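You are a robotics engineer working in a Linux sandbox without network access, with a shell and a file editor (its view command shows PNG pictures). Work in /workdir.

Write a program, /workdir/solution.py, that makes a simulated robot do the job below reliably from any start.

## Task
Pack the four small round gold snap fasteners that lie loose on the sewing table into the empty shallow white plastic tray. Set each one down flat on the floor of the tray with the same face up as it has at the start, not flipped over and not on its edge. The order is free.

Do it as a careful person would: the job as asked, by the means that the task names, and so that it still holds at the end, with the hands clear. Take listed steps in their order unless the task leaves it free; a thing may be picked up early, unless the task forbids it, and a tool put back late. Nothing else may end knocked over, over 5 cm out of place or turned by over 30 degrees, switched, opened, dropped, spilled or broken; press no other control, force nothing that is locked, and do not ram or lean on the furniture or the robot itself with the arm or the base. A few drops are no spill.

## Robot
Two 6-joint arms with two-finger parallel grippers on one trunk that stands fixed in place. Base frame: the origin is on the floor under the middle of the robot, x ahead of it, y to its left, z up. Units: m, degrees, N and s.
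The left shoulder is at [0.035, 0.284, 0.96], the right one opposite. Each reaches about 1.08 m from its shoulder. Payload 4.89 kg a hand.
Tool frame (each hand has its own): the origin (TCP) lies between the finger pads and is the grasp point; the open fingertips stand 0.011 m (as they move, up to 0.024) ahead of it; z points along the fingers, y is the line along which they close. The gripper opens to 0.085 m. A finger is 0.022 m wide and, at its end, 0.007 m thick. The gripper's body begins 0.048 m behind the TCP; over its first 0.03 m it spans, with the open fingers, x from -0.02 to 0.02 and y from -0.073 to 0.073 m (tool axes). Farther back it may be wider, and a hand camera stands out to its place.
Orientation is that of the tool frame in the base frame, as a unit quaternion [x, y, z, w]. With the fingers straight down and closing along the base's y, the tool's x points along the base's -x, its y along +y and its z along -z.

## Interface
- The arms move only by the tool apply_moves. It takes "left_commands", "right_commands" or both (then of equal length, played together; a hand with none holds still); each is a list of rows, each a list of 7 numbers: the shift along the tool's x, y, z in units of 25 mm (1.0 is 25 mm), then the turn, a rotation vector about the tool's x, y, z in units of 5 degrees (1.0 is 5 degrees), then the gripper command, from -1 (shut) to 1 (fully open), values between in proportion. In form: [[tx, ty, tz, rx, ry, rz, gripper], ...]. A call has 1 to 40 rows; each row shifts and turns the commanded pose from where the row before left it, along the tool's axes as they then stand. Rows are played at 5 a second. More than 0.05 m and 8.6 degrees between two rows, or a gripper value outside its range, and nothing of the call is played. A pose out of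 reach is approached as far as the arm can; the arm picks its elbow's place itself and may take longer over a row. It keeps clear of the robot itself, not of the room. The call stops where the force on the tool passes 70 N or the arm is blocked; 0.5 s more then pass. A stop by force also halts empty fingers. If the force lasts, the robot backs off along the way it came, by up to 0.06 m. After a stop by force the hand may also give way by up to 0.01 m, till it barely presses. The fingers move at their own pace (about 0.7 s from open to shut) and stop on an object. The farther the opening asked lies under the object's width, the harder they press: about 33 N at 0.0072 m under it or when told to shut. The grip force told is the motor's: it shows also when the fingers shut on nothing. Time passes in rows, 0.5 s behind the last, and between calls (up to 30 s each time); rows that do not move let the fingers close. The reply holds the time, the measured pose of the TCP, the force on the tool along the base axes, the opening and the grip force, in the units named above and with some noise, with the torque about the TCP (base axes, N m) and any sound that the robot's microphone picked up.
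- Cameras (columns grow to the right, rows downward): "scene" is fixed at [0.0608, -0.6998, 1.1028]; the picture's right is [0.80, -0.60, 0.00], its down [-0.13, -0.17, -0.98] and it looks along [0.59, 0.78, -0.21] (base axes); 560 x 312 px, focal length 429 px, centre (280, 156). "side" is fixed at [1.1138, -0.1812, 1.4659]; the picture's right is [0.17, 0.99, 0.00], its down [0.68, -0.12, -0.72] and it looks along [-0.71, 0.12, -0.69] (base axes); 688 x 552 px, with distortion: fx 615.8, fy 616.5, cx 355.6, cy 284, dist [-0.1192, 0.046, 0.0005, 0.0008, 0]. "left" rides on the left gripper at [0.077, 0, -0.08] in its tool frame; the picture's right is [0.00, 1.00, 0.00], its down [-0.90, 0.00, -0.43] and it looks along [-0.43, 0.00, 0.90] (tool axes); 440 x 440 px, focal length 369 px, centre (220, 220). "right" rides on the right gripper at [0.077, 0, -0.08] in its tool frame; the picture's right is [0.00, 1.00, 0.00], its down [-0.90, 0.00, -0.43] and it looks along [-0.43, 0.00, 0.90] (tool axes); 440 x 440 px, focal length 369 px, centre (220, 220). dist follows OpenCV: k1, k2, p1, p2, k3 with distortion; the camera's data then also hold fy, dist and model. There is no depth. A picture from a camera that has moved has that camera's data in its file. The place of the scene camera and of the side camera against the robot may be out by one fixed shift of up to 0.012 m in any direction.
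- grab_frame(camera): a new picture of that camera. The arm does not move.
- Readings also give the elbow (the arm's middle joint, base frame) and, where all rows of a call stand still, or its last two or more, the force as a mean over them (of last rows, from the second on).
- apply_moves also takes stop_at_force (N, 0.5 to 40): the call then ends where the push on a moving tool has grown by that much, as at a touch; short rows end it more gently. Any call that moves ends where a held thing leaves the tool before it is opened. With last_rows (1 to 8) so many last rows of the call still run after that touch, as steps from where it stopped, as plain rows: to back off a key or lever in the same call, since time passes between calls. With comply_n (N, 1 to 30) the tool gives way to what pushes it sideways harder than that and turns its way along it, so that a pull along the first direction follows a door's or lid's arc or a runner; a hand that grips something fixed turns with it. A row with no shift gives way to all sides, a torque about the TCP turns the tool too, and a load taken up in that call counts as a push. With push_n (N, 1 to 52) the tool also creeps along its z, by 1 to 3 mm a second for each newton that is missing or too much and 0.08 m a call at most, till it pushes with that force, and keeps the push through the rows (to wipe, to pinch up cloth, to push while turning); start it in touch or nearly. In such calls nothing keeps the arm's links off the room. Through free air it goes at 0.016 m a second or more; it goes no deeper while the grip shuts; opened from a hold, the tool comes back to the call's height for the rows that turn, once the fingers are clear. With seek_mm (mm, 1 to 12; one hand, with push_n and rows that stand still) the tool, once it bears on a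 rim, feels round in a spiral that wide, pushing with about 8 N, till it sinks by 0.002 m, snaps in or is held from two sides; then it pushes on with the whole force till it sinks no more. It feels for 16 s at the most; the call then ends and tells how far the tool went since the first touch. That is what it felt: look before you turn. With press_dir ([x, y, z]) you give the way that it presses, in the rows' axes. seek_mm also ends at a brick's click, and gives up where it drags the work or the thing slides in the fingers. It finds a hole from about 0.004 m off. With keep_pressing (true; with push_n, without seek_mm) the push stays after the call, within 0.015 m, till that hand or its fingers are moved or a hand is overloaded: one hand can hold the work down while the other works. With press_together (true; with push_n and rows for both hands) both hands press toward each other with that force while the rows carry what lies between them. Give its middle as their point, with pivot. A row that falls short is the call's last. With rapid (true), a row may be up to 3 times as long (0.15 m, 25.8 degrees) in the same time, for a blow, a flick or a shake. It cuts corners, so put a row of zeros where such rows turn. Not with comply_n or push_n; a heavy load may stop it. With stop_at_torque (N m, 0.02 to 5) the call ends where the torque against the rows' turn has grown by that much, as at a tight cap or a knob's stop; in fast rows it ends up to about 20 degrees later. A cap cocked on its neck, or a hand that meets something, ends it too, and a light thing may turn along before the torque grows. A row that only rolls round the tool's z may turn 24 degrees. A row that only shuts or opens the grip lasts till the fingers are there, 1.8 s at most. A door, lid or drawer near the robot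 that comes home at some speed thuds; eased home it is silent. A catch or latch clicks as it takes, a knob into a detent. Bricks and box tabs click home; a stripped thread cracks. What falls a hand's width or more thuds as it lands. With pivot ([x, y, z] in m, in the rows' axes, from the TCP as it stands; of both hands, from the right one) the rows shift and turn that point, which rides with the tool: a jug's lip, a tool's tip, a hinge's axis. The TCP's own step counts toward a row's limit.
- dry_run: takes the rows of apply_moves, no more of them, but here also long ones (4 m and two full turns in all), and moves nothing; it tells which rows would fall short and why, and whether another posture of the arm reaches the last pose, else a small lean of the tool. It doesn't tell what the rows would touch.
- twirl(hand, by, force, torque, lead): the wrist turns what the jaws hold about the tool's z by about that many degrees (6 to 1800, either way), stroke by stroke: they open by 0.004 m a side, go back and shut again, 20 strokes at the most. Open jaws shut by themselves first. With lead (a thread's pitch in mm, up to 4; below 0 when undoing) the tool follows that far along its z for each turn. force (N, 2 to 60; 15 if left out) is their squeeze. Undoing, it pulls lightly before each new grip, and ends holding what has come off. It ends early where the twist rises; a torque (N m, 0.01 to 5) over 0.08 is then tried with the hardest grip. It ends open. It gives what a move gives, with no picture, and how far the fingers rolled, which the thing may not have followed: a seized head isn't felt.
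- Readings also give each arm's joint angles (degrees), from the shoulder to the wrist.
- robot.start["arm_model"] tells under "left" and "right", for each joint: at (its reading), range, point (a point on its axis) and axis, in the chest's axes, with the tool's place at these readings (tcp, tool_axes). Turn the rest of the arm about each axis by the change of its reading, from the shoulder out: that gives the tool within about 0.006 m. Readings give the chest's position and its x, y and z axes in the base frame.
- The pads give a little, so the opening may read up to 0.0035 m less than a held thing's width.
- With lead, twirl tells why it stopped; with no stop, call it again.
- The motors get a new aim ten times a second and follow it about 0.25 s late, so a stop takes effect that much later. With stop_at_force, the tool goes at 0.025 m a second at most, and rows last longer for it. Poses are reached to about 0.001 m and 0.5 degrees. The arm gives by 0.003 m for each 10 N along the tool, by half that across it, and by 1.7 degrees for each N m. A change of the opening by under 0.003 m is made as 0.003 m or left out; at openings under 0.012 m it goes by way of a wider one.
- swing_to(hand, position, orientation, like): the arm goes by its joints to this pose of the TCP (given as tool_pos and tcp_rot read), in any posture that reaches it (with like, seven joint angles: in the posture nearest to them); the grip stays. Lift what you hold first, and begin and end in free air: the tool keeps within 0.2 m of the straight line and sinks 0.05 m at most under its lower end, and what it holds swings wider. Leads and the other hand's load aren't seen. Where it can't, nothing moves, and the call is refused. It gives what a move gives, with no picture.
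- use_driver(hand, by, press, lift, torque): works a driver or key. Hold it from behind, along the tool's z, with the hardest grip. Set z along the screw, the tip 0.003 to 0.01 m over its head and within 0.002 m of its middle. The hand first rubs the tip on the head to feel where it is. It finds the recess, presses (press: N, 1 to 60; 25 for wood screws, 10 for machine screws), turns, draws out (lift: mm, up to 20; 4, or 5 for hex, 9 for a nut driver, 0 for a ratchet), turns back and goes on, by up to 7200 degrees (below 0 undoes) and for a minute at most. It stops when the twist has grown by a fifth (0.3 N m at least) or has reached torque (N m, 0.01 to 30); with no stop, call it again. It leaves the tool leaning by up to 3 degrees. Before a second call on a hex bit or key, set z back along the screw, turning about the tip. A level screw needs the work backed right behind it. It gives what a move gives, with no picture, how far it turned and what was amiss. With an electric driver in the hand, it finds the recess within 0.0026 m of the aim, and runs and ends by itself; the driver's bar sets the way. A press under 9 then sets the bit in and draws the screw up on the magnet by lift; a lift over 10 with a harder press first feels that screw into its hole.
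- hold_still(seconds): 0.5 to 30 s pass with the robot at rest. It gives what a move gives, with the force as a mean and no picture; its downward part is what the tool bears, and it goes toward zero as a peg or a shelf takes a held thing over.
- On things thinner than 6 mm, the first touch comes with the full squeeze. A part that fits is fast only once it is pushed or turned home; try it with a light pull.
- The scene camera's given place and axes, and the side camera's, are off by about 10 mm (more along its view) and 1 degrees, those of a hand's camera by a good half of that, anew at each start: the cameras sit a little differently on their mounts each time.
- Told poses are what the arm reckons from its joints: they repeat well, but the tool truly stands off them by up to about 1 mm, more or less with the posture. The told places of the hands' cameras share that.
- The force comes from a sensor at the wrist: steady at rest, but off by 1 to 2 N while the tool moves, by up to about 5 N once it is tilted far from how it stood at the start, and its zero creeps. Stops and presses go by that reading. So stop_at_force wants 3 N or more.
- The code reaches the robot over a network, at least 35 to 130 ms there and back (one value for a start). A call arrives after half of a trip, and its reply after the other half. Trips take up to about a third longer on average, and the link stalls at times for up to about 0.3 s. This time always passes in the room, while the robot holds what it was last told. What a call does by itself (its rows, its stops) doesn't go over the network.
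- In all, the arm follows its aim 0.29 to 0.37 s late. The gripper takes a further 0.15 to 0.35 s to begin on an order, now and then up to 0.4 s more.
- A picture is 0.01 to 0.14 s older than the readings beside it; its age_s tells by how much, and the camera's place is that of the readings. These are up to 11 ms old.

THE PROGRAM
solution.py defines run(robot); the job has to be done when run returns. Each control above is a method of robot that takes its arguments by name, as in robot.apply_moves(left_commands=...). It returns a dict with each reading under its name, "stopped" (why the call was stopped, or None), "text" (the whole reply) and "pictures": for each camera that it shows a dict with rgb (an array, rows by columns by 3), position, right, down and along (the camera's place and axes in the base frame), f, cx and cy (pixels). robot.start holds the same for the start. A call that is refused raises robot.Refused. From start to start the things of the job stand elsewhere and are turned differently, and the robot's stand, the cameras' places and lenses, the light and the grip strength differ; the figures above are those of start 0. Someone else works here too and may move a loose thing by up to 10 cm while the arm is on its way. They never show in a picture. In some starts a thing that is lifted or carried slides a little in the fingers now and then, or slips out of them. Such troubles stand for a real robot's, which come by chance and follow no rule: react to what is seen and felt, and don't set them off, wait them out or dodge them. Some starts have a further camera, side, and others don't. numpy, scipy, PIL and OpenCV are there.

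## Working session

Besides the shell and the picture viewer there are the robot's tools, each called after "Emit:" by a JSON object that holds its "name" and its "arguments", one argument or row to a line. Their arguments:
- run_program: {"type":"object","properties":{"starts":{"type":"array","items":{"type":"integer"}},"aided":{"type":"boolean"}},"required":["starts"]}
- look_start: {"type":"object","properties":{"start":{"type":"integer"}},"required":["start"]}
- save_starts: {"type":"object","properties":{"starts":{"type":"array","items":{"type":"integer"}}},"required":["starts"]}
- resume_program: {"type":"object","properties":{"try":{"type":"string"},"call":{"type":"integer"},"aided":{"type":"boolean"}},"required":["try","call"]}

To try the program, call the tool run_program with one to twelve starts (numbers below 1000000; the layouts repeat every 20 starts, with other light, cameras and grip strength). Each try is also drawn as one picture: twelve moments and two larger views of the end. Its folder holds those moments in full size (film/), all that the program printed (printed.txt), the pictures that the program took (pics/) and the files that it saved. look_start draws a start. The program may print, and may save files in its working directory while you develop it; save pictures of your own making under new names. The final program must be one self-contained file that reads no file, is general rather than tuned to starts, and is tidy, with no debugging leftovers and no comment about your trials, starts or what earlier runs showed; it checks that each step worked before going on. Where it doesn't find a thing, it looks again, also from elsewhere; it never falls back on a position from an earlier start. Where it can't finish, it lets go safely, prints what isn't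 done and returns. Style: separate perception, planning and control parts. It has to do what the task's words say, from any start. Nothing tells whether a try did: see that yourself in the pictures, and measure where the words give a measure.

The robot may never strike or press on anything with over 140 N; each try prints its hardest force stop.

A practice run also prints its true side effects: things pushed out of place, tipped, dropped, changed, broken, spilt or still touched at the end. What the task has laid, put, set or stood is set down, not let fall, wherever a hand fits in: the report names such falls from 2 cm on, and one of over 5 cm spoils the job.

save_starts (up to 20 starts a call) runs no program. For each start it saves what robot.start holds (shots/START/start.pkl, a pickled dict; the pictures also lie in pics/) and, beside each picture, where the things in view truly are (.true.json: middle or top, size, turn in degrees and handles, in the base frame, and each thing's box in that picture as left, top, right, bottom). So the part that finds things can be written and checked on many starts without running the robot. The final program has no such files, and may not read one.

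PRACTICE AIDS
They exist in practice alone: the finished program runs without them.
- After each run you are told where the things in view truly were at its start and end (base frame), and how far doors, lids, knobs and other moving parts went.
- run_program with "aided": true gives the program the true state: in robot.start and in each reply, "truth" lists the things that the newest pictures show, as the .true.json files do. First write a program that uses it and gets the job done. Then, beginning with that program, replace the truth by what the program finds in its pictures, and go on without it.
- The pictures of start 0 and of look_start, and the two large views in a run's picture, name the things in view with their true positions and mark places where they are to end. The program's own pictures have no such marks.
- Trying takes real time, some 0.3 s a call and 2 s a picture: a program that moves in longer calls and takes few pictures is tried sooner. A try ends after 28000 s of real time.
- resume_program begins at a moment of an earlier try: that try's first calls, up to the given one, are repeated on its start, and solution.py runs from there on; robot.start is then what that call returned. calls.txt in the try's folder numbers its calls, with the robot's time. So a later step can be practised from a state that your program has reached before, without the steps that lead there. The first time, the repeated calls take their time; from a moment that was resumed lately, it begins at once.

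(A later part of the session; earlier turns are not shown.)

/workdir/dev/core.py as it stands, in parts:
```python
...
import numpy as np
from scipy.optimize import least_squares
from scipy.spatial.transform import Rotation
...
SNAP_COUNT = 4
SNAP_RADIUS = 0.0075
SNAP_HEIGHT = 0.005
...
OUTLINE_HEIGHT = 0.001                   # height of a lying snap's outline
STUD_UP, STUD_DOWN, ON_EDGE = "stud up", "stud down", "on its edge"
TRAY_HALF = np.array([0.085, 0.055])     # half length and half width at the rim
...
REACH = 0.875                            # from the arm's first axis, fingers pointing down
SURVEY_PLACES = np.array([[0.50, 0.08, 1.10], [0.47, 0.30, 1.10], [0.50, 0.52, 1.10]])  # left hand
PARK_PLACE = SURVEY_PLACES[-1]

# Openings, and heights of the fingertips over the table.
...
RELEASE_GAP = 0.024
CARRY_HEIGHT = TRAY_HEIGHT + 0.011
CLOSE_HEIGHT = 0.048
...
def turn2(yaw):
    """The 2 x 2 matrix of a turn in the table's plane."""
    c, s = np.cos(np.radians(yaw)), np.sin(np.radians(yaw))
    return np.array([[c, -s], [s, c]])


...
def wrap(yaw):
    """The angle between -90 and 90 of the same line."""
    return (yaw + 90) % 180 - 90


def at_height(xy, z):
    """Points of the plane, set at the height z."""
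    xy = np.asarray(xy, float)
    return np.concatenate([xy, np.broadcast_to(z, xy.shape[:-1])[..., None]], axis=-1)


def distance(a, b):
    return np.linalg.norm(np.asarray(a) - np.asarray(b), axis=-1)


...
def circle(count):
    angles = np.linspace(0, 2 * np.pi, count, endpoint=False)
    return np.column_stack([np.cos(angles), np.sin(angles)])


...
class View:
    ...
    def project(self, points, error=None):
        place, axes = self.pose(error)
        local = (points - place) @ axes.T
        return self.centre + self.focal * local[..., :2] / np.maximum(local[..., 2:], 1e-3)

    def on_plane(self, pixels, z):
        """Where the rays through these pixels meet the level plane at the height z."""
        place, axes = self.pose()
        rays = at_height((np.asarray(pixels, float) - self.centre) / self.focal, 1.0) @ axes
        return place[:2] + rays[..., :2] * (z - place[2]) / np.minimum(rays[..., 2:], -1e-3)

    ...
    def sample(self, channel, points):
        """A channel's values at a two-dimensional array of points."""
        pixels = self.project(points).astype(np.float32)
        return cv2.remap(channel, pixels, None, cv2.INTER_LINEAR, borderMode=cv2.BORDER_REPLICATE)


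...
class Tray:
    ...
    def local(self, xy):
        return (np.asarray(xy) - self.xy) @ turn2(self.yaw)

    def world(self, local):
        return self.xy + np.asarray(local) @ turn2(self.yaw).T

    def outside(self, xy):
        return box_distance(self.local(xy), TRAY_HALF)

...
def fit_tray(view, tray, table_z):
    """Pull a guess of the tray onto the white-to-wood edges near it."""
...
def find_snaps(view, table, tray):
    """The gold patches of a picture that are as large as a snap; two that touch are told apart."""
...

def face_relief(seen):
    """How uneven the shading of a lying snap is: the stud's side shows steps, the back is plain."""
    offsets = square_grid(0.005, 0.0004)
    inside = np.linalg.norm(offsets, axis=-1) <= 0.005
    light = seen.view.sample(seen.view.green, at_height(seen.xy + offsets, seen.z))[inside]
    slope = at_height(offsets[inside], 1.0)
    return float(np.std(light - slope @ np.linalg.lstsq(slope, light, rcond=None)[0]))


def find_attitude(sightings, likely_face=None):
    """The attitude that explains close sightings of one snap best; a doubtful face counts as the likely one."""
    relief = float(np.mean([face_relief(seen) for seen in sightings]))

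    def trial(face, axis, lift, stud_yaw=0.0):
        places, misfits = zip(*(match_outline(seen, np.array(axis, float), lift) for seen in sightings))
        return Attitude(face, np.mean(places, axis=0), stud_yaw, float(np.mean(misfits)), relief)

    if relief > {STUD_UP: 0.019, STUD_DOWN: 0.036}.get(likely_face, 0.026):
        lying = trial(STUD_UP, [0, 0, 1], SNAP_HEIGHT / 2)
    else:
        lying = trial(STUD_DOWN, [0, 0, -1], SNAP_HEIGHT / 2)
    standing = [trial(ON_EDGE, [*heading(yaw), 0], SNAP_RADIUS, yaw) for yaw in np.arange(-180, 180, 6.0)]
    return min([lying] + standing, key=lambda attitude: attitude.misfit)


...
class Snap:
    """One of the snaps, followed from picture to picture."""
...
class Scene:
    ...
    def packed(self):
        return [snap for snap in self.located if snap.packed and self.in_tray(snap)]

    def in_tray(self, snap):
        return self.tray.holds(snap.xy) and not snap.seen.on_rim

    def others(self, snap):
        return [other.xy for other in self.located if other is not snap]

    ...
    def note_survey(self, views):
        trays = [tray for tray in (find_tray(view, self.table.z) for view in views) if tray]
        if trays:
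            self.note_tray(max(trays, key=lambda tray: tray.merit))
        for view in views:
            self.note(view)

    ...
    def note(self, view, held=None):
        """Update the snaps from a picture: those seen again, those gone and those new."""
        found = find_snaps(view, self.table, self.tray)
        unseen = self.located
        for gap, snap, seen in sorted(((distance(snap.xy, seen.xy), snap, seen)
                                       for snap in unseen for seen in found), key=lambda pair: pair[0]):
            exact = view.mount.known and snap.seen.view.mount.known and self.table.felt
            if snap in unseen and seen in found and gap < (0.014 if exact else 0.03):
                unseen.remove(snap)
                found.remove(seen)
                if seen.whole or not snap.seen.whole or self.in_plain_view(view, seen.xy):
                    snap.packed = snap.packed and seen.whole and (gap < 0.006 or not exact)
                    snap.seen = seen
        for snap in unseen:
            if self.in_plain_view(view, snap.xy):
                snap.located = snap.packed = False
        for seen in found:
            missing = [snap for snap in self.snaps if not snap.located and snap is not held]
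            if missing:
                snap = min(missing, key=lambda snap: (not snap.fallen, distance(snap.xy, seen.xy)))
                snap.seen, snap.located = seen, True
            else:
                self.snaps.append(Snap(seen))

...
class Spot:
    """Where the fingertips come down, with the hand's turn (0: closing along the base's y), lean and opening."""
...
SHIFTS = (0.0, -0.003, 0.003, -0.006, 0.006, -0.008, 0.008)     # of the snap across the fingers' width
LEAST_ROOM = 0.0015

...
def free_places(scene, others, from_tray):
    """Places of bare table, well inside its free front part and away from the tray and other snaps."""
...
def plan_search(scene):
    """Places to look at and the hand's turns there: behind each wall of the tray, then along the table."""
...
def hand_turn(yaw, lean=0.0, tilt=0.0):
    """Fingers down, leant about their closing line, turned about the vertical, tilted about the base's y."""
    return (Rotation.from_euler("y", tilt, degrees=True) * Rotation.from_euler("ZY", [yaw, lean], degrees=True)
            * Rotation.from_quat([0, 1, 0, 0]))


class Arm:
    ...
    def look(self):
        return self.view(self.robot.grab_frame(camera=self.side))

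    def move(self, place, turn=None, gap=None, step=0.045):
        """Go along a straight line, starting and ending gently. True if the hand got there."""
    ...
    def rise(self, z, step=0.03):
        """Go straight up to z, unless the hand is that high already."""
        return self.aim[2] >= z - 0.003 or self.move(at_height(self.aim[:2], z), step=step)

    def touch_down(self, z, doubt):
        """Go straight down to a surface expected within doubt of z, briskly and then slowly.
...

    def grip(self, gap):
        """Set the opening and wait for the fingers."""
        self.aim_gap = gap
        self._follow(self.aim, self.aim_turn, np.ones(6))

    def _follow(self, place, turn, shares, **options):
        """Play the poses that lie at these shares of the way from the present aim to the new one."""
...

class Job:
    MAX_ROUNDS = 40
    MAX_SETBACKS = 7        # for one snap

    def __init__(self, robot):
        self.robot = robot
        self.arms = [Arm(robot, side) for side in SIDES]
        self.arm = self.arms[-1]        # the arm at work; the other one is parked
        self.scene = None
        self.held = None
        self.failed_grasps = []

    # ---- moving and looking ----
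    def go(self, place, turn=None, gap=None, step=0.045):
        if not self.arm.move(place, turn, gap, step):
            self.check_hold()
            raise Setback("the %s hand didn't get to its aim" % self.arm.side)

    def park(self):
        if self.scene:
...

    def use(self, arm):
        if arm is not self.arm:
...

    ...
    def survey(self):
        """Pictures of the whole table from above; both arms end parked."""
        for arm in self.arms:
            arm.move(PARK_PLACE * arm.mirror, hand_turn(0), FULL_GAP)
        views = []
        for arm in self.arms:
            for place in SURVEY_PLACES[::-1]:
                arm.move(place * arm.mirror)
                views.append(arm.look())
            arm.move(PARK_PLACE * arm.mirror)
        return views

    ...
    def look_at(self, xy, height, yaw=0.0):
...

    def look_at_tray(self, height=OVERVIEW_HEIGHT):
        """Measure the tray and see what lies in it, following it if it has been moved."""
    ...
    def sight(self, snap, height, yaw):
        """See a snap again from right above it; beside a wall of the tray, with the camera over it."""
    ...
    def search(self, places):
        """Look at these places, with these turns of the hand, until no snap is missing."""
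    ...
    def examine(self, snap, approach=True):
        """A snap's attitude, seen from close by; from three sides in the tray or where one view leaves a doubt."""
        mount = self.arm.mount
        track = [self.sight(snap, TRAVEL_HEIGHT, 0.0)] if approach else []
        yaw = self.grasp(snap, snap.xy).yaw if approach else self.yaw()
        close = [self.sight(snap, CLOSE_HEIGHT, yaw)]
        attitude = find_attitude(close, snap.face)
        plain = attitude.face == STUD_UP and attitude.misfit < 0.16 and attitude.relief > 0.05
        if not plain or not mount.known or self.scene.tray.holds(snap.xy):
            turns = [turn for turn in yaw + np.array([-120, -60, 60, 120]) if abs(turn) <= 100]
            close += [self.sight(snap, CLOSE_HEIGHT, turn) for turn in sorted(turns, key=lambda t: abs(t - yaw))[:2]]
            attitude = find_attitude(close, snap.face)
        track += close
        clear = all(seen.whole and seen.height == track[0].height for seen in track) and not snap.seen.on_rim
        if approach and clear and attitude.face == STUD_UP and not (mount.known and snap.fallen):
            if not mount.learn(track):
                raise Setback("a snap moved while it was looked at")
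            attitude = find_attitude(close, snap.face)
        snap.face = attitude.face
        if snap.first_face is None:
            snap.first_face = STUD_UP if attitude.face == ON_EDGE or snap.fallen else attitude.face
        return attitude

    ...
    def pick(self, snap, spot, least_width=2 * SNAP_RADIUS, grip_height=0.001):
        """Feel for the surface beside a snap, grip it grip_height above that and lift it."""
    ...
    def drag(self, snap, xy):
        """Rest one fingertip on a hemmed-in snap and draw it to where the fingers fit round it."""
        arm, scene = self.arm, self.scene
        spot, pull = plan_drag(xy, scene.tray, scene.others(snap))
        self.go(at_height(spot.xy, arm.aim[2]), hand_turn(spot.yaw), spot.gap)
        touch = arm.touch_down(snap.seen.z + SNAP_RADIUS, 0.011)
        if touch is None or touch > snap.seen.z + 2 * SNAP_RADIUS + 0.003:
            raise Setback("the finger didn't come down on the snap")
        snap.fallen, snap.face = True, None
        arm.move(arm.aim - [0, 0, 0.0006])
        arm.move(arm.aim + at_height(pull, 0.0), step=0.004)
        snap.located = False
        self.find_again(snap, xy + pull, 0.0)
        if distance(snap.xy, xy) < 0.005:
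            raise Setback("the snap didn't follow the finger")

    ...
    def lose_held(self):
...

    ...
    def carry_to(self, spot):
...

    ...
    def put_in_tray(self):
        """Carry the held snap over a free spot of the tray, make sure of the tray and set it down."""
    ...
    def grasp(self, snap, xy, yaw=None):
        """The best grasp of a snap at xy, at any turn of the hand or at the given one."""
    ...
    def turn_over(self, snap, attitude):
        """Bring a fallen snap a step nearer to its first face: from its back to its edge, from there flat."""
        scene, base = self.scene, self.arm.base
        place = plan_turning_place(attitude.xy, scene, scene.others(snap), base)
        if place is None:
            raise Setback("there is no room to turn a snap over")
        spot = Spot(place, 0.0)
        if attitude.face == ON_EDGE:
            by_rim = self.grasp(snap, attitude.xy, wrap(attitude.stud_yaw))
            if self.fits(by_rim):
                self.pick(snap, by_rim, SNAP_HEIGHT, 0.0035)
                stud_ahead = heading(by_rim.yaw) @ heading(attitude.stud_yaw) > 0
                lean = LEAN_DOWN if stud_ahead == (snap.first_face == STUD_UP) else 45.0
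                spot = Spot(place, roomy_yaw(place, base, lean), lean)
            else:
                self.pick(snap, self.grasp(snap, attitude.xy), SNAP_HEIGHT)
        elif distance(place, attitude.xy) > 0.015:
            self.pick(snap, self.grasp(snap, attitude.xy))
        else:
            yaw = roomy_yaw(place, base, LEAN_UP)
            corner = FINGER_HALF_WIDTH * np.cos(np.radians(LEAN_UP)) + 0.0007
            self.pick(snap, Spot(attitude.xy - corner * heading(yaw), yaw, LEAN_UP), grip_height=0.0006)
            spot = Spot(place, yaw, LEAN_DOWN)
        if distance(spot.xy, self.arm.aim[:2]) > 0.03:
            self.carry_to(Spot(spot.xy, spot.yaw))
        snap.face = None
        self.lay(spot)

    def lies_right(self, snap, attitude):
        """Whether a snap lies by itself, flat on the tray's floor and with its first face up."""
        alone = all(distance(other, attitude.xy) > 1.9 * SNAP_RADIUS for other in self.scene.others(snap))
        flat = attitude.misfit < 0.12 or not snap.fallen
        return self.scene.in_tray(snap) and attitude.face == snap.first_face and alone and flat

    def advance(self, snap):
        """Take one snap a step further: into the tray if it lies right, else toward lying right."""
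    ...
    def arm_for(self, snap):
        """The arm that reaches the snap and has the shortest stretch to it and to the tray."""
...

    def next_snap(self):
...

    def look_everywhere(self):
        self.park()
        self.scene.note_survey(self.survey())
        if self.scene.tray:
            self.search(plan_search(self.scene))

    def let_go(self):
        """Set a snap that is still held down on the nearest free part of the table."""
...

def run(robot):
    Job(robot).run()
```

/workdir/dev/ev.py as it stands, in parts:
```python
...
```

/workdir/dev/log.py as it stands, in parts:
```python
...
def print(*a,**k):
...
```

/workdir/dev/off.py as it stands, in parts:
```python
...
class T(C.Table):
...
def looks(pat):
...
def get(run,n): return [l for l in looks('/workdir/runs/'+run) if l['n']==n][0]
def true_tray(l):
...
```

```bash
cd /workdir/dev; cat > t10.py <<'E'
from t8 import *
from scipy.ndimage import gaussian_filter, map_coordinates
def arc(r,radii,w,lim,sa):
    g=np.log(r['patch'][...,1]+8)
    c=-r['cam'][:2]/r['cam'][2]*0.004
    ang=np.linspace(0,2*np.pi,36,endpoint=False); D=np.stack([np.cos(ang),np.sin(ang)],-1)[:,None]
    def s(rad):
        P=c+np.array(rad)[None,:,None]*D
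        return map_coordinates(g,[P[...,0]/0.0004+23,P[...,1]/0.0004+23],order=1),np.linalg.norm(P,axis=-1)
    a,_=s(radii); b,n=s(np.array(radii)+w)
    return np.abs(gaussian_filter((b-a)*(n<lim),(sa,0),mode='wrap')).max()
for radii in ([0.0028],[0.0032],[0.0036],[0.0024,0.003,0.0036],[0.0024,0.0028,0.0032,0.0036,0.004]):
  for w in (0.0012,):
    for lim in (0.005,0.0056):
      for sa in (1.5,):
        up=np.array([arc(r,radii,w,lim,sa) for r in rows if r['tilt']==0]); dn=np.array([arc(r,radii,w,lim,sa) for r in rows if r['tilt']==180])
        print(radii,w,lim,sa,'up',np.round(np.percentile(up,[0,2,50]),3),'dn',np.round(np.percentile(dn,[50,90,100]),3),'ratio %.2f %.2f'%(up.min()/dn.max(),np.percentile(up,2)/dn.max()))
E
python3 t10.py
```

```text
[0.0028] 0.0012 0.005 1.5 up [0.047 0.072 0.201] dn [0.017 0.038 0.052] ratio 0.89 1.38
[0.0028] 0.0012 0.0056 1.5 up [0.047 0.078 0.224] dn [0.019 0.038 0.052] ratio 0.89 1.49
[0.0032] 0.0012 0.005 1.5 up [0.083 0.122 0.317] dn [0.015 0.043 0.053] ratio 1.58 2.32
[0.0032] 0.0012 0.0056 1.5 up [0.083 0.132 0.348] dn [0.016 0.043 0.053] ratio 1.58 2.50
[0.0036] 0.0012 0.005 1.5 up [0.042 0.117 0.368] dn [0.014 0.037 0.052] ratio 0.81 2.26
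[0.0036] 0.0012 0.0056 1.5 up [0.055 0.122 0.385] dn [0.016 0.038 0.054] ratio 1.02 2.27
[0.0024, 0.003, 0.0036] 0.0012 0.005 1.5 up [0.08  0.147 0.39 ] dn [0.023 0.048 0.057] ratio 1.40 2.57
[0.0024, 0.003, 0.0036] 0.0012 0.0056 1.5 up [0.08  0.155 0.405] dn [0.024 0.051 0.057] ratio 1.40 2.71
[0.0024, 0.0028, 0.0032, 0.0036, 0.004] 0.0012 0.005 1.5 up [0.091 0.174 0.407] dn [0.023 0.051 0.059] ratio 1.55 2.95
[0.0024, 0.0028, 0.0032, 0.0036, 0.004] 0.0012 0.0056 1.5 up [0.091 0.178 0.429] dn [0.024 0.051 0.059] ratio 1.55 3.03
```

```bash
cd /workdir/dev; python3 - <<'E'
s=open('core.py').read()
def rep(a,b,n=1):
    global s
    assert s.count(a)==n,(a,s.count(a))
    s=s.replace(a,b)
def between(a,b,new):
    global s
    i=s.index(a); j=s.index(b,i)
    s=s[:i]+new+s[j:]
rep("from scipy.optimize","from scipy.ndimage import gaussian_filter1d\nfrom scipy.optimize")
between("def face_relief(","def find_attitude(",'''def face_relief(seen):
    """The largest step in brightness along an arc where the stud's edge would be; a snap's back is plain."""
    view, radii = seen.view, np.arange(0.002, 0.0057, 0.0004)
    points = at_height(seen.xy + circle(36)[:, None] * radii[:, None], seen.z - OUTLINE_HEIGHT + SNAP_HEIGHT)
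    light = view.sample(view.green, points)
    on_snap = distance(view.on_plane(view.project(points), seen.z), seen.xy) < 0.75 * SNAP_RADIUS
    steps = (light[:, 3:] - light[:, :-3]) * on_snap[:, 3:]
    return float(np.abs(gaussian_filter1d(steps, 1.5, axis=0, mode="wrap")).max())


''')
rep("{STUD_UP: 0.019, STUD_DOWN: 0.036}.get(likely_face, 0.026)","{STUD_UP: 0.08, STUD_DOWN: 0.14}.get(likely_face, 0.11)")
rep("attitude.relief > 0.05","attitude.relief > 0.16")
rep("self.snaps.append(Snap(seen))","self.snaps.append(Snap(seen, fallen=len(self.snaps) >= SNAP_COUNT))")
open('core.py','w').write(s)
E
cat > exp_probe.py <<'E'

def dev_main(job):
    first=[a.view(job.robot.start) for a in job.arms]
    job.scene=scene=Scene(first+job.survey())
    snap=job.next_snap(); job.use(job.arm_for(snap)); job.advance(snap)
    arm=job.arm
    def truth():
        arm.look(); T=job.robot.truth
        t=[t for t in T if t['name']=='pod tray'][0]; tray=Tray(np.array(t['centre'][:2]),t['yaw'])
        return tray
    for mode in ('back','side'):
        tray=truth(); sign=-np.sign(tray.local(snap.xy)[0])
        reach=0.0105+0.007 if mode=='back' else 0.011
        xy=tray.world([sign*(0.081-reach-0.002),0]); yaw=wrap(tray.yaw+(90 if mode=='back' else 0))
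        job.go(at_height(xy,scene.table.z+0.048),hand_turn(yaw),0.021)
        out=[]
        for h in (0.028,0.02,0.015,0.011,0.008,0.005):
            r=arm.touch_down(scene.table.z+h+0.0005,0.0005); t2=truth()
            out.append((h,r,round(1000*sign*tray.local(t2.xy)[0])))
            if r: break
        print('EXP',mode,out)
        arm.rise(scene.table.z+0.048)
    job.look_at_tray()
    snap=[s for s in scene.located if scene.in_tray(s)][0]
    snap.first_face=STUD_DOWN; snap.packed=False
    for k in range(8):
        if not snap.packed: job.advance(snap)
    def state():
        job.look_at_tray(); s=[s for s in scene.located if scene.in_tray(s)][0]
        job.sight(s,CLOSE_HEIGHT,0.0); return scene.tray,find_attitude([s.seen]).xy
    tray,s=state()
    for press,twist in ((0.0001,0),(0.0003,0),(0.0006,0),(0.0003,6),(0.0006,6),(0.0003,0),(0.0001,0)):
        yaw=wrap(tray.yaw)
        pull=0.025*(tray.xy-s[:2])/distance(tray.xy,s[:2])
        gap=0.02; off=np.array([0,gap/2+0.0035])*np.sign((s[:2]-tray.xy)@turn2(yaw)[:,1])*-1
        job.go(at_height(s[:2]+turn2(yaw)@off,scene.table.z+0.048),hand_turn(yaw),gap)
        z=arm.touch_down(scene.table.z+0.007,0.008)
        arm._follow(arm.aim-[0,0,press],arm.aim_turn,np.ones(3)); f=arm.reading[arm.side+'_ft_force']
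        zz=arm.aim[2]; n=10 if twist else 1
        for k in range(1,n+1):
            y=yaw+twist*(-1)**k
            arm.move(at_height(s[:2]+pull*k/n+turn2(y)@off,zz),hand_turn(y),step=0.004)
        f2=arm.reading[arm.side+'_ft_force']
        arm.rise(scene.table.z+0.048); f0=arm.reading[arm.side+'_ft_force']
        t2,s2=state()
        print('EXP drag',press,twist,'F %.1f %.1f'%(f[2]-f0[2],f2[2]-f0[2]),'tray moved',np.round(1000*(t2.xy-tray.xy)),'snap in tray',np.round(1000*(s2-t2.xy-s+tray.xy)),'pull',np.round(1000*pull))
        tray,s=t2,s2
    job.park()
E
cd ..; cat dev/core.py dev/log.py dev/exp_probe.py > solution.py
```

```text
(no output)
```

Emit:
{"name": "run_program", "arguments": {
  "starts": [4,11],
  "aided": true
}}

```text
start 4: the program crashed; ended at 63 s after 28 calls; force stops 0; side effects: none; picture: runs/014_start4/film.png
truly, at the start (base frame, m): snap fastener middle [0.671, -0.202, 0.802], turned -92.0 degrees; pod tray top [0.594, 0.044, 0.804], turned -101.0 degrees; snap fastener middle [0.711, 0.0, 0.802], turned 45.0 degrees; snap fastener middle [0.639, 0.252, 0.802], turned 59.0 degrees; snap fastener middle [0.532, 0.396, 0.802], turned 68.0 degrees; pincushion middle [0.805, 0.286, 0.831], turned 93.0 degrees; sewing machine stitch length dial middle [0.928, 0.323, 1.015], turned to 60.0 degrees (shut 0.0, open 120.0); quilted coaster middle [0.811, 0.436, 0.802], turned 93.0 degrees; sewing machine run button middle [0.933, 0.323, 0.91], slid to -0.0 (shut 0.0, open 0.004); sewing machine power switch middle [0.894, 0.341, 0.838], slid to 0.0 (shut 0.0, open 0.018); pod tray middle [0.594, 0.044, 0.817], turned -101.0 degrees; leather tab middle [0.821, 0.186, 0.801], turned -177.0 degrees;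 thread spool middle [0.987, 0.427, 1.096], turned 93.0 degrees; quilted coaster middle [0.803, 0.576, 0.802], turned 93.0 degrees; sewing machine hand wheel middle [0.996, 0.264, 1.015], turned to -0.0 degrees (shut 0.0, open 360.0); little wreath middle [0.876, -0.251, 0.811], turned 93.0 degrees
truly, at the end (base frame, m): snap fastener middle [0.724, -0.226, 0.802], turned -89.0 degrees; pod tray top [0.594, 0.044, 0.804], turned -101.0 degrees; snap fastener middle [0.711, 0.0, 0.802], turned 45.0 degrees; snap fastener middle [0.639, 0.252, 0.802], turned 59.0 degrees; snap fastener middle [0.532, 0.396, 0.802], turned 68.0 degrees; little wreath middle [0.876, -0.251, 0.811], turned 93.0 degrees; gift bow middle [0.844, -0.383, 0.811], turned 93.0 degrees; pod tray middle [0.594, 0.044, 0.817], turned -101.0 degrees; snap press ram middle [0.909, 0.041, 0.938], slid to -0.0 (shut 0.0, open 0.06); glue gun stand switch middle [1.031, -0.157, 0.833], slid to 0.0 (shut 0.0, open 0.018); calico remnant middle [0.929, -0.507, 0.801], its own corners [[1.065, -0.605, 0.801], [1.057, -0.405, 0.801], [0.799, -0.415, 0.801], [0.807, -0.615, 0.801]], 100% lying open; snap press lever middle [0.892, 0.04, 1.08], turned to -0.0 degrees (shut 0.0, open 40.0); leather tab middle [0.821, 0.186, 0.801], turned -177.0 degrees; glue gun stand middle [1.092, -0.218, 0.812], turned -87.0 degrees; thimble middle [0.762, 0.674, 0.811], turned 93.0 degrees; quilted coaster middle [0.803, 0.576, 0.802], turned 93.0 degrees
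truly, parts that move: sewing machine stitch length dial turns from 0 (shut) to 120 (open) degrees: 60 at the start, 60 to 60 on the way, 60 at the end; sewing machine run button slides from 0 (shut) to 4 (open) mm: -0 at the start, -0 to -0 on the way, -0 at the end; sewing machine power switch slides from 0 (shut) to 18 (open) mm: 0 at the start, 0 to 0 on the way, 0 at the end; sewing machine hand wheel turns from 0 (shut) to 360 (open) degrees: -0 at the start, -0 to -0 on the way, -0 at the end; snap press lever turns from 0 (shut) to 40 (open) degrees: -0 at the start, -0 to -0 on the way, -0 at the end; snap press ram slides from 0 (shut) to 60 (open) mm: -0 at the start, -0 to -0 on the way, -0 at the end; glue gun stand switch slides from 0 (shut) to 18 (open) mm: 0 at the start, 0 to 0 on the way, 0 at the end; glue gun trigger slides from 0 (shut) to 12 (open) mm: -0 at the start, -0 to -0 on the way, -0 at the end
Traceback (most recent call last):
  File "solution.py", line 1280, in run
    try: (dev_main(job) if 'dev_main' in globals() else job.run())
          ~~~~~~~~^^^^^
  File "solution.py", line 1288, in dev_main
    snap=job.next_snap(); job.use(job.arm_for(snap)); job.advance(snap)
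                                                      ~~~~~~~~~~~^^^^^^
  File "solution.py", line 1158, in advance
    self.pick(snap, spot)
    ~~~~~~~~~^^^^^^^^^^^^
  File "solution.py", line 998, in pick
    raise Setback("the fingers didn't shut on the snap")
<run_path>.Setback: the fingers didn't shut on the snap

start 11: the program crashed; ended at 130 s after 79 calls; force stops 0; side effects: none; picture: runs/014_start11/film.png
truly, at the start (base frame, m): snap fastener middle [0.511, -0.294, 0.802], turned 83.0 degrees; pod tray top [0.653, -0.009, 0.804], turned 2.0 degrees; snap fastener middle [0.693, -0.226, 0.802], turned -43.0 degrees; snap fastener middle [0.539, 0.253, 0.802], turned -69.0 degrees; snap fastener middle [0.477, 0.198, 0.802], turned -169.0 degrees; pincushion middle [0.782, 0.246, 0.831], turned 93.0 degrees; quilted coaster middle [0.79, 0.396, 0.802], turned 93.0 degrees; sewing machine power switch middle [0.872, 0.3, 0.838], slid to 0.0 (shut 0.0, open 0.018); leather tab middle [0.797, 0.146, 0.801], turned -177.0 degrees; quilted coaster middle [0.783, 0.536, 0.802], turned 93.0 degrees; sewing machine middle [0.964, 0.425, 0.943], turned -87.0 degrees; snap press lever middle [0.868, 0.0, 1.08], turned to -0.0 degrees (shut 0.0, open 40.0); pod tray middle [0.653, -0.009, 0.817], turned 2.0 degrees; snap press ram middle [0.885, 0.0, 0.938], slid to -0.0 (shut 0.0, open 0.06); thimble middle [0.743, 0.634, 0.811], turned 93.0 degrees; gift bow middle [0.816, -0.423, 0.811], turned 93.0 degrees
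truly, at the end (base frame, m): snap fastener middle [0.61, -0.007, 0.806], turned 6.0 degrees; pod tray top [0.653, -0.009, 0.804], turned 2.0 degrees; snap fastener middle [0.693, -0.226, 0.802], turned -43.0 degrees; snap fastener middle [0.539, 0.253, 0.802], turned -69.0 degrees; snap fastener middle [0.477, 0.198, 0.802], turned -169.0 degrees; pod tray middle [0.653, -0.009, 0.817], turned 2.0 degrees; leather tab middle [0.797, 0.146, 0.801], turned -177.0 degrees; snap press ram middle [0.885, 0.0, 0.938], slid to -0.0 (shut 0.0, open 0.06); pincushion middle [0.782, 0.246, 0.831], turned 93.0 degrees; snap press lever middle [0.868, 0.0, 1.08], turned to -0.0 degrees (shut 0.0, open 40.0); sewing machine power switch middle [0.872, 0.3, 0.838], slid to 0.0 (shut 0.0, open 0.018); little wreath middle [0.85, -0.292, 0.811], turned 93.0 degrees; quilted coaster middle [0.79, 0.396, 0.802], turned 93.0 degrees; thimble middle [0.743, 0.634, 0.811], turned 93.0 degrees; quilted coaster middle [0.783, 0.536, 0.802], turned 93.0 degrees
truly, parts that move: sewing machine power switch slides from 0 (shut) to 18 (open) mm: 0 at the start, 0 to 0 on the way, 0 at the end; snap press lever turns from 0 (shut) to 40 (open) degrees: -0 at the start, -0 to -0 on the way, -0 at the end; snap press ram slides from 0 (shut) to 60 (open) mm: -0 at the start, -0 to -0 on the way, -0 at the end
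EXP back [(0.028, None, 0), (0.02, 0.8289002399772022, 0)]
EXP side [(0.028, None, 0), (0.02, None, 0), (0.015, None, 0), (0.011, None, 0), (0.008, None, 0), (0.005, None, 0)]
Traceback (most recent call last):
  File "solution.py", line 1280, in run
    try: (dev_main(job) if 'dev_main' in globals() else job.run())
          ~~~~~~~~^^^^^
  File "solution.py", line 1310, in dev_main
    if not snap.packed: job.advance(snap)
                        ~~~~~~~~~~~^^^^^^
  File "solution.py", line 1149, in advance
    attitude = self.examine(snap)
  File "solution.py", line 955, in examine
    close = [self.sight(snap, CLOSE_HEIGHT, yaw)]
             ~~~~~~~~~~^^^^^^^^^^^^^^^^^^^^^^^^^
  File "solution.py", line 938, in sight
    raise Setback("a snap isn't where it was")
<run_path>.Setback: a snap isn't where it was
```

```bash
cd /workdir; python3 dev/ev.py runs/014_start11 | cut -c1-200; tail -12 runs/014_start11/log.txt | cut -c1-170
python3 - <<'E'
s=open('dev/exp_probe.py').read()
i=s.index("    snap=job.next_snap()"); j=s.index("    def state():")
s=s[:i]+'''    snap=job.next_snap(); job.use(job.arm_for(snap)); arm=job.arm
    snap.first_face=STUD_DOWN
    for k in range(12):
        try:
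            if not snap.located: job.look_at(snap.xy,0.15)
            if not snap.packed: job.advance(snap)
        except Setback as e: print('EXP',e); job.let_go()
'''+s[j:]
open('dev/exp_probe.py','w').write(s)
E
cat dev/core.py dev/log.py dev/exp_probe.py > solution.py
```

```text
== runs/014_start11
   79 ['sight', 'examine', 'advance'] s 0 [0.676 0.016 0.806] 0 -> [ 0.61  -0.007  0.806] 0
   last: s(0.610,-0.007,0.806 t0) s(0.693,-0.226,0.802 t0) s(0.539,0.253,0.802 t0) s(0.477,0.198,0.802 t0) p(0.653,-0.009,0.817 t0)
74 123.0 right 6 [0.6298, -0.009, 0.9929] gap 0.0303 0.1 F [0.1, -0.8, -0.9]  
75 look right ['look_at_tray', 'dev_main', 'run'] s(0.676,0.016,0.806 t0) s(0.693,-0.226,0.802 t0) s(0.539,0.253,0.802 t0) s(0.477,0.198,0.802 t0) p(0.653,-0.009,0.817 t0
    find_tray -> Tray(0.6503,-0.0086 3.3 seen 0.85 sup 0.85 weak 0.00)
    find_snaps -> [S(0.6758,0.0180 c1.04)]
76 124.8 right 4 [0.6749, 0.0181, 0.9528] gap 0.0303 0.0 F [0.1, -0.9, -0.3]  
77 look right ['sight', 'examine', 'advance'] s(0.676,0.016,0.806 t0) s(0.693,-0.226,0.802 t0) s(0.539,0.253,0.802 t0) s(0.477,0.198,0.802 t0) p(0.653,-0.009,0.817 t0)
    find_snaps -> [S(0.6750,0.0166 c1.08)]
    plan_grasp -> Spot(0.6750,0.0166 yaw -86.7 lean 0 gap 0.030 room 0.0163)
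78 129.6 right 19 [0.6746, 0.017, 0.8712] gap 0.0303 0.0 F [-0.5, -0.2, -0.7]  
79 look right ['sight', 'examine', 'advance'] s(0.610,-0.007,0.806 t0) s(0.693,-0.226,0.802 t0) s(0.539,0.253,0.802 t0) s(0.477,0.198,0.802 t0) p(0.653,-0.009,0.817 t0)
    find_snaps -> [S(0.6061,-0.0098 c1.23)]
table 0.799400095949051 [-0.0478  0.469 ] mounts [(array([0., 0., 0.]), array([0., 0., 0.])), (array([-2.5925, -2.2476,  2.1441]), array([0.0828, 0.3795, 0.1999]))]
```

Emit:
{"name": "run_program", "arguments": {
  "starts": [4],
  "aided": true
}}

```text
start 4: the program ran to its end; ended at 450 s after 214 calls; force stops 0; side effects: none; picture: runs/015_start4/film.png
truly, at the start (base frame, m): snap fastener middle [0.671, -0.202, 0.802], turned -92.0 degrees; pod tray top [0.594, 0.044, 0.804], turned -101.0 degrees; snap fastener middle [0.711, 0.0, 0.802], turned 45.0 degrees; snap fastener middle [0.639, 0.252, 0.802], turned 59.0 degrees; snap fastener middle [0.532, 0.396, 0.802], turned 68.0 degrees; pincushion middle [0.805, 0.286, 0.831], turned 93.0 degrees; sewing machine stitch length dial middle [0.928, 0.323, 1.015], turned to 60.0 degrees (shut 0.0, open 120.0); quilted coaster middle [0.811, 0.436, 0.802], turned 93.0 degrees; sewing machine run button middle [0.933, 0.323, 0.91], slid to -0.0 (shut 0.0, open 0.004); sewing machine power switch middle [0.894, 0.341, 0.838], slid to 0.0 (shut 0.0, open 0.018); pod tray middle [0.594, 0.044, 0.817], turned -101.0 degrees; leather tab middle [0.821, 0.186, 0.801], turned -177.0 degrees; thread spool middle [0.987, 0.427, 1.096], turned 93.0 degrees; quilted coaster middle [0.803, 0.576, 0.802], turned 93.0 degrees; sewing machine hand wheel middle [0.996, 0.264, 1.015], turned to -0.0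 degrees (shut 0.0, open 360.0); little wreath middle [0.876, -0.251, 0.811], turned 93.0 degrees
truly, at the end (base frame, m): snap fastener middle [0.595, 0.053, 0.806], turned -18.0 degrees; pod tray top [0.594, 0.044, 0.804], turned -101.0 degrees; snap fastener middle [0.711, 0.0, 0.802], turned 45.0 degrees; snap fastener middle [0.639, 0.252, 0.802], turned 59.0 degrees; snap fastener middle [0.532, 0.396, 0.802], turned 68.0 degrees; thimble middle [0.762, 0.674, 0.811], turned 93.0 degrees; quilted coaster middle [0.803, 0.576, 0.802], turned 93.0 degrees
truly, parts that move: sewing machine stitch length dial turns from 0 (shut) to 120 (open) degrees: 60 at the start, 60 to 60 on the way, 60 at the end; sewing machine run button slides from 0 (shut) to 4 (open) mm: -0 at the start, -0 to -0 on the way, -0 at the end; sewing machine power switch slides from 0 (shut) to 18 (open) mm: 0 at the start, 0 to 0 on the way, 0 at the end; sewing machine hand wheel turns from 0 (shut) to 360 (open) degrees: -0 at the start, -0 to -0 on the way, -0 at the end; snap press lever turns from 0 (shut) to 40 (open) degrees: -0 at the start, -0 to -0 on the way, -0 at the end; snap press ram slides from 0 (shut) to 60 (open) mm: -0 at the start, -0 to -0 on the way, -0 at the end; glue gun stand switch slides from 0 (shut) to 18 (open) mm: 0 at the start, 0 to 0 on the way, 0 at the end; glue gun trigger slides from 0 (shut) to 12 (open) mm: -0 at the start, -0 to -0 on the way, -0 at the end
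EXP drag 0.0001 0 F 1.2 0.5 tray moved [-0.  0.] snap in tray [ -9. -11.] pull [-16. -19.]
EXP drag 0.0003 0 F 1.2 0.3 tray moved [-0.  0.] snap in tray [-17. -18.] pull [-17. -18.]
EXP drag 0.0006 0 F 3.2 3.0 tray moved [-0. -0.] snap in tray [18. 18.] pull [18. 17.]
EXP drag 0.0003 6 F 0.3 1.8 tray moved [0. 0.] snap in tray [-18. -18.] pull [-18. -17.]
EXP drag 0.0006 6 F 3.2 3.6 tray moved [-0. -0.] snap in tray [18. 17.] pull [18. 17.]
EXP drag 0.0003 0 F 0.8 -0.2 tray moved [0. 0.] snap in tray [-14. -16.] pull [-18. -18.]
EXP drag 0.0001 0 F 1.6 0.9 tray moved [0. 0.] snap in tray [ 4. 11.] pull [ 8. 24.]
```

```bash
cd /workdir; grep -nE "find_attitude|plan_drag|EXP|Setback" runs/011_start4/log.txt | cut -c1-130 | sed -n 12,40p; cd dev; cat > t11.py <<'E'
"""wall distance error of snaps near walls: overview tray vs. close-view refinement"""
from off import *
E0=[];E1=[]
for l in looks('/workdir/runs/01*'):
    if not l['truth'] or l.get('edge') is None or not l['known'] or not l['tray']: continue
    if 'sight' not in l['stack']: continue
    tt=true_tray(l)
    if not tt: continue
    true=C.Tray(np.array(tt['centre'][:2]),tt['yaw']); tray=C.Tray(*l['tray']); table=T(l['table_z'],l['edge'])
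    v=view(l); found=C.find_snaps(v,table,tray)
    if not found: continue
    x=Rotation.from_quat(l['turn']).apply([1,0,0])[:2]
    s=min(found,key=lambda s:min(C.distance(s.xy,l['tips'][:2]),C.distance(s.xy,l['tips'][:2]+0.06*x)))
    if abs(true.outside(s.xy))>0.026: continue
    f=C.fit_tray(v,tray,table.z)
    print(l['run'],l['n'],round(l['tips'][2],2),np.round(1000*true.local(s.xy)),'old %.1f new %.1f'%(1000*(tray.outside(s.xy)-true.outside(s.xy)),1000*(f.outside(s.xy)-true.outside(s.xy))),'seen %.2f sup %.2f weak %.2f'%(f.seen,f.support,f.weakest))
E
python3 t11.py
```

```text
102:    find_attitude -> Att(stud up 0.5324,0.3957 stud 0 misfit 0.104 relief 0.185)
122:EXP drop snap (113,-43 z2 t0) (49,37 z6 t0) (46,41 z11 t0)
123:Setback: a snap slipped out of the fingers
131:    find_attitude -> Att(stud up 0.6388,0.2517 stud 0 misfit 0.097 relief 0.131)
132:    find_attitude -> Att(stud up 0.6388,0.2517 stud 0 misfit 0.097 relief 0.131)
161:Setback: the snap isn't where it was left
173:    find_attitude -> Att(stud up 0.6537,0.1491 stud 0 misfit 0.126 relief 0.200)
196:    find_attitude -> Att(stud up 0.6129,0.0686 stud 0 misfit 0.051 relief 0.126)
203:    find_attitude -> Att(stud up 0.6127,0.0685 stud 0 misfit 0.048 relief 0.142)
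219:    find_attitude -> Att(stud up 0.5598,0.1001 stud 0 misfit 0.288 relief 0.111)
226:    find_attitude -> Att(stud up 0.5599,0.1000 stud 0 misfit 0.301 relief 0.123)
228:    plan_drag -> (Spot(0.5342,0.1123 yaw 64.4 lean 0 gap 0.050 room 0.0034), array([ 0.0175, -0.0303]))
249:    find_attitude -> Att(stud up 0.5791,0.0705 stud 0 misfit 0.156 relief 0.134)
256:    find_attitude -> Att(stud up 0.5783,0.0701 stud 0 misfit 0.190 relief 0.152)
279:    find_attitude -> Att(stud up 0.5698,0.0210 stud 0 misfit 0.127 relief 0.158)
286:    find_attitude -> Att(stud up 0.5690,0.0211 stud 0 misfit 0.192 relief 0.154)
302:    find_attitude -> Att(stud up 0.6032,0.0164 stud 0 misfit 0.053 relief 0.096)
309:    find_attitude -> Att(stud up 0.6028,0.0165 stud 0 misfit 0.051 relief 0.131)
332:    find_attitude -> Att(stud up 0.6049,0.0149 stud 0 misfit 0.055 relief 0.097)
339:    find_attitude -> Att(stud up 0.6047,0.0149 stud 0 misfit 0.054 relief 0.125)
599:EXP end (28,-14 z6 t0) (-27,20 z6 t0) (-26,-16 z6 t0) (-27,22 z11 t0)
010_start0 101 0.93 [-63.  45.] old 0.6 new -0.1 seen 0.46 sup 1.00 weak 1.00
010_start0 103 0.85 [-63.  44.] old 0.6 new -0.9 seen 0.31 sup 1.00 weak 1.00
010_start0 105 0.85 [-62.  45.] old 0.6 new -1.5 seen 0.23 sup 1.00 weak 1.00
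010_start0 107 0.85 [-63.  44.] old 0.6 new -0.2 seen 0.31 sup 1.00 weak 1.00
010_start0 111 0.93 [-10.  34.] old 0.2 new 0.9 seen 0.69 sup 1.00 weak 1.00
010_start0 113 0.85 [-10.  34.] old 0.2 new 0.3 seen 0.31 sup 1.00 weak 1.00
010_start0 115 0.85 [-10.  35.] old 0.2 new 0.2 seen 0.25 sup 1.00 weak 1.00
010_start0 117 0.85 [-10.  35.] old 0.2 new 0.3 seen 0.28 sup 1.00 weak 1.00
010_start0 132 0.93 [-64.  16.] old -1.2 new -1.4 seen 0.42 sup 1.00 weak 1.00
010_start0 134 0.85 [-63.  16.] old -1.2 new -1.6 seen 0.28 sup 1.00 weak 1.00
010_start0 136 0.85 [-63.  16.] old -1.2 new -1.7 seen 0.23 sup 1.00 weak 1.00
010_start0 138 0.85 [-64.  16.] old -1.2 new -2.1 seen 0.27 sup 1.00 weak 1.00
011_start1 119 0.93 [-72.  35.] old -1.0 new -0.4 seen 0.57 sup 1.00 weak 1.00
011_start1 121 0.85 [-72.  35.] old -1.0 new -0.3 seen 0.19 sup 1.00 weak 1.00
011_start1 123 0.85 [-72.  35.] old -1.0 new 0.2 seen 0.37 sup 1.00 weak 1.00
011_start1 125 0.85 [-71.  36.] old -1.0 new -1.0 seen 0.36 sup 1.00 weak 1.00
011_start1 147 0.93 [ 60. -43.] old 1.7 new -1.3 seen 0.42 sup 1.00 weak 1.00
011_start1 149 0.85 [ 59. -43.] old 1.7 new -1.4 seen 0.18 sup 1.00 weak 1.00
011_start1 151 0.85 [ 60. -44.] old 1.7 new -1.5 seen 0.26 sup 1.00 weak 1.00
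011_start1 153 0.85 [ 60. -43.] old 1.7 new -0.9 seen 0.25 sup 1.00 weak 1.00
011_start15 52 0.93 [-24. -40.] old -2.1 new -0.2 seen 0.88 sup 1.00 weak 1.00
011_start15 54 0.85 [-25. -39.] old -2.1 new -0.2 seen 0.42 sup 1.00 weak 1.00
011_start15 56 0.85 [-24. -40.] old -2.1 new -0.2 seen 0.30 sup 1.00 weak 1.00
011_start15 58 0.85 [-25. -39.] old -2.1 new 0.1 seen 0.22 sup 1.00 weak 1.00
011_start15 195 0.93 [-42. -38.] old -0.5 new -0.4 seen 0.83 sup 0.99 weak 0.94
011_start15 197 0.85 [-42. -38.] old -0.5 new -2.2 seen 0.40 sup 0.89 weak 0.29
011_start15 199 0.85 [-43. -38.] old -0.5 new -0.6 seen 0.30 sup 0.91 weak 1.00
011_start15 201 0.85 [-41. -38.] old -0.5 new -1.4 seen 0.24 sup 0.93 weak 0.92
011_start4 128 0.93 [-48. -45.] old -2.8 new -1.2 seen 0.72 sup 1.00 weak 1.00
011_start4 130 0.85 [-49. -44.] old -2.8 new -2.3 seen 0.38 sup 0.98 weak 0.88
011_start4 132 0.85 [-49. -44.] old -2.8 new -1.5 seen 0.30 sup 0.86 weak 1.00
011_start4 134 0.85 [-48. -44.] old -2.8 new -2.5 seen 0.19 sup 1.00 weak 1.00
011_start9 112 0.93 [ 34. -45.] old 0.5 new -0.2 seen 0.39 sup 1.00 weak 1.00
011_start9 114 0.85 [ 33. -45.] old 0.5 new 0.3 seen 0.30 sup 1.00 weak 1.00
011_start9 116 0.85 [ 34. -45.] old 0.5 new -0.5 seen 0.20 sup 1.00 weak 1.00
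011_start9 118 0.85 [ 33. -45.] old 0.5 new -0.3 seen 0.31 sup 1.00 weak 1.00
011_start9 136 0.93 [ 73. -37.] old -0.9 new -0.8 seen 0.43 sup 1.00 weak 1.00
011_start9 138 0.85 [ 73. -37.] old -0.9 new -1.3 seen 0.24 sup 1.00 weak 1.00
011_start9 140 0.85 [ 74. -38.] old -0.9 new -1.5 seen 0.31 sup 1.00 weak 1.00
011_start9 142 0.85 [ 73. -37.] old -0.9 new 0.1 seen 0.22 sup 1.00 weak 1.00
011_start9 154 0.93 [-48.  32.] old -0.4 new -0.6 seen 0.54 sup 1.00 weak 1.00
011_start9 156 0.85 [-48.  32.] old -0.4 new -2.1 seen 0.42 sup 1.00 weak 1.00
011_start9 158 0.85 [-47.  32.] old -0.4 new -0.8 seen 0.27 sup 1.00 weak 1.00
011_start9 160 0.85 [-47.  32.] old -0.4 new -0.2 seen 0.33 sup 1.00 weak 1.00
011_start9 171 0.93 [ 74. -35.] old -2.5 new -1.7 seen 0.42 sup 1.00 weak 1.00
011_start9 173 0.85 [ 74. -34.] old -2.5 new -2.5 seen 0.23 sup 1.00 weak 1.00
011_start9 175 0.85 [ 74. -35.] old -2.6 new -2.9 seen 0.32 sup 0.82 weak 0.00
011_start9 177 0.85 [ 73. -35.] old -2.5 new -0.4 seen 0.23 sup 1.00 weak 1.00
```

```bash
cd /workdir/dev; python3 - <<'E'
s=open('core.py').read()
def rep(a,b,n=1):
    global s
    assert s.count(a)==n,(a,s.count(a))
    s=s.replace(a,b)
def between(a,b,new):
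    global s
    i=s.index(a); j=s.index(b,i)
    s=s[:i]+new+s[j:]
rep("LEAST_ROOM = 0.0015","LEAST_ROOM = 0.0025")
rep('''        arm.move(arm.aim - [0, 0, 0.0006])
        arm.move(arm.aim + at_height(pull, 0.0), step=0.004)
''','''        arm.slide(pull)
''')
rep('''    def grip(self, gap):''','''    def slide(self, shift):
        """Draw the fingertips slowly along what they touch, bearing lightly on it."""
        self._follow(self.aim - [0, 0, 0.0003], self.aim_turn, np.ones(2))
        self.move(self.aim + at_height(shift, 0.0), step=0.004)

    def grip(self, gap):''')
rep('''            self.pick(snap, Spot(attitude.xy - corner''','''            self.go(self.arm.aim, hand_turn(yaw))
            self.pick(snap, Spot(attitude.xy - corner''')
rep('''        if distance(spot.xy, self.arm.aim[:2]) > 0.03:
            self.carry_to(Spot(spot.xy, spot.yaw))
        snap.face = None
''','''        snap.face = None
        self.carry_to(replace(spot, lean=0.0))
''')
rep("attitude.misfit < 0.12 or not snap.fallen","attitude.misfit < FLAT_MISFIT or not snap.fallen")
rep("STUD_UP, STUD_DOWN, ON_EDGE =","FLAT_MISFIT = 0.12                       # a lone, flat snap in the tray matches its outline better than this\nSTUD_UP, STUD_DOWN, ON_EDGE =")
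between("    def look_everywhere(self):","def run(robot):",'''    def unstack(self):
        """Lift a missing snap off a packed one whose outline shows that it isn't alone. False if there is none."""
        lost = [snap for snap in self.scene.snaps if not snap.located]
        for snap in self.scene.packed if lost else []:
            self.use(self.arm_for(snap))
            attitude = self.examine(snap)
            if attitude.misfit > FLAT_MISFIT:
                lost[0].seen = snap.seen
                self.pick(lost[0], self.grasp(snap, attitude.xy), SNAP_HEIGHT, SNAP_HEIGHT + 0.0007)
                self.put_in_tray()
                return True
        return False

    def look_everywhere(self):
        """Look for what is missing: on the packed snaps, from above at new places, then from low down."""
        self.searches += 1
        if self.searches % 2 and self.scene.tray and self.unstack():
            return
        self.park()
        self.scene.note_survey(self.survey())
        if self.scene.tray:
            self.search(plan_search(self.scene))

    def let_go(self):
        """Set a snap that is still held down on the nearest free part of the table."""
        arm, scene = self.arm, self.scene
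        if self.held and arm.holding:
            places = free_places(scene, scene.others(self.held), 0.05)
            places = places[distance(places, arm.base) < REACH]
            arm.rise(scene.table.z + CARRY_HEIGHT + arm.overhang)
            if len(places):
                arm.move(at_height(places[distance(places, arm.aim[:2]).argmin()], arm.aim[2]), step=0.03)
            arm.touch_down(scene.table.z, 0.008)
        if self.held:
            arm.grip(RELEASE_GAP)
            self.lose_held()

    def work(self):
        for _ in range(self.MAX_ROUNDS):
            snap = self.next_snap() if self.scene.tray else None
            if len(self.scene.packed) >= SNAP_COUNT or not (snap or self.searches < self.MAX_SEARCHES):
                return
            try:
                if snap:
                    self.use(self.arm_for(snap))
                    if (snap.setbacks or snap.fallen) and self.scene.tray.outside(snap.xy) < 0.15:
                        self.look_at_tray()
                    self.advance(snap)
                else:
                    self.look_everywhere()
            except (Setback, self.robot.Refused, *NUMERIC_ERRORS) as setback:
                print("Setback:", setback)
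                self.let_go()
                if snap:
                    snap.setbacks += 1

    def find_scene(self):
        """Survey the table, again from other places if it isn't made out."""
        views = [arm.view(self.robot.start) for arm in self.arms]
        while self.searches <= self.MAX_SEARCHES:
            views += self.survey()
            try:
                return Scene(views)
            except NUMERIC_ERRORS:
                self.searches += 1
        return None

    def run(self):
        try:
            self.scene = self.find_scene()
            if self.scene:
                self.work()
            self.park()
        except self.robot.Refused as refusal:
            print("Stopped:", refusal)
        missing = SNAP_COUNT - len(self.scene.packed if self.scene else [])
        print("All snaps lie in the tray." if missing <= 0 else "Not done: %d of the snaps aren't packed." % missing)


''')
rep('''class Job:
    MAX_ROUNDS = 40
    MAX_SETBACKS = 7        # for one snap
''','''NUMERIC_ERRORS = (ValueError, ArithmeticError, cv2.error)     # from pictures that show too little to fit


class Job:
    MAX_ROUNDS = 40
    MAX_SETBACKS = 7        # for one snap
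    MAX_SEARCHES = len(SURVEY_SHIFTS) - 1
''')
rep("        self.failed_grasps = []\n","        self.failed_grasps = []         # places and turns\n        self.searches = 0\n")
rep("arm.move(place * arm.mirror)","arm.move((place + SURVEY_SHIFTS[self.searches]) * arm.mirror)")
rep("PARK_PLACE = SURVEY_PLACES[-1]\n","SURVEY_SHIFTS = np.array([[0, 0, 0], [0.04, -0.04, 0], [-0.04, 0.06, 0], [0.06, 0.08, -0.04], [0, -0.08, 0.04]])\nPARK_PLACE = SURVEY_PLACES[-1]\n")
open('core.py','w').write(s)
E
ls ../shots | head -30 | tr '\n' ' '; python3 - <<'E'
import pickle,json,glob
s=pickle.load(open('/workdir/shots/4/start.pkl','rb'))
m=s['arm_model']['left']
for k,v in m.items(): print(k,v)
f=sorted(glob.glob('/workdir/shots/4/pics/*.true.json')); seen=set()
for g in f:
    d=json.load(open(g)); d=d if isinstance(d,list) else d.get('things',d)
    for t in d:
        if t['name'] not in seen and 'centre' in t and t['centre'][2]+t['size'][2]/2>0.84: seen.add(t['name']); print(t['name'],t['centre'],t['size'],t.get('yaw'),t.get('tilt'))
E
```

```text
0 1 10 11 12 13 14 15 16 17 18 19 2 3 4 5 6 7 8 9 at [-7.87, 11.9, 0.0, 91.7, 103.56, 89.97, -7.91]
range [[-170.0, 170.0], [-95.0, 112.0], [0.0, 0.0], [2.0, 164.0], [-66.0, 273.0], [-170.0, 170.0], [-175.0, 175.0]]
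point [[0.06, 0.42, 0.0], [0.0789, 0.2833, 0.0], [0.0789, 0.2833, 0.0], [0.1478, 0.4251, 0.4159], [0.5252, 0.4772, 0.3237], [0.5426, 0.3514, 0.3237], [0.6416, 0.365, 0.2236]]
axis [[0.0, 0.0, -1.0], [-0.1369, 0.9906, 0.0], [0.0, 0.0, 0.0], [-0.1369, 0.9906, 0.0], [0.1369, -0.9906, 0.0], [0.9906, 0.1369, -0.0008], [0.0007, 0.0007, 1.0]]
slides [False, False, False, False, False, False, False]
tcp [0.6415, 0.365, 0.0816]
tool_axes [[-1.0, 0.0008, 0.0007], [0.0008, 1.0, -0.0007], [-0.0007, -0.0007, -1.0]]
pincushion [0.805, 0.286, 0.831] [0.068, 0.068, 0.062] 93.0 0Traceback (most recent call last):
  File "<stdin>", line 9, in <module>
KeyError: 'size'
```

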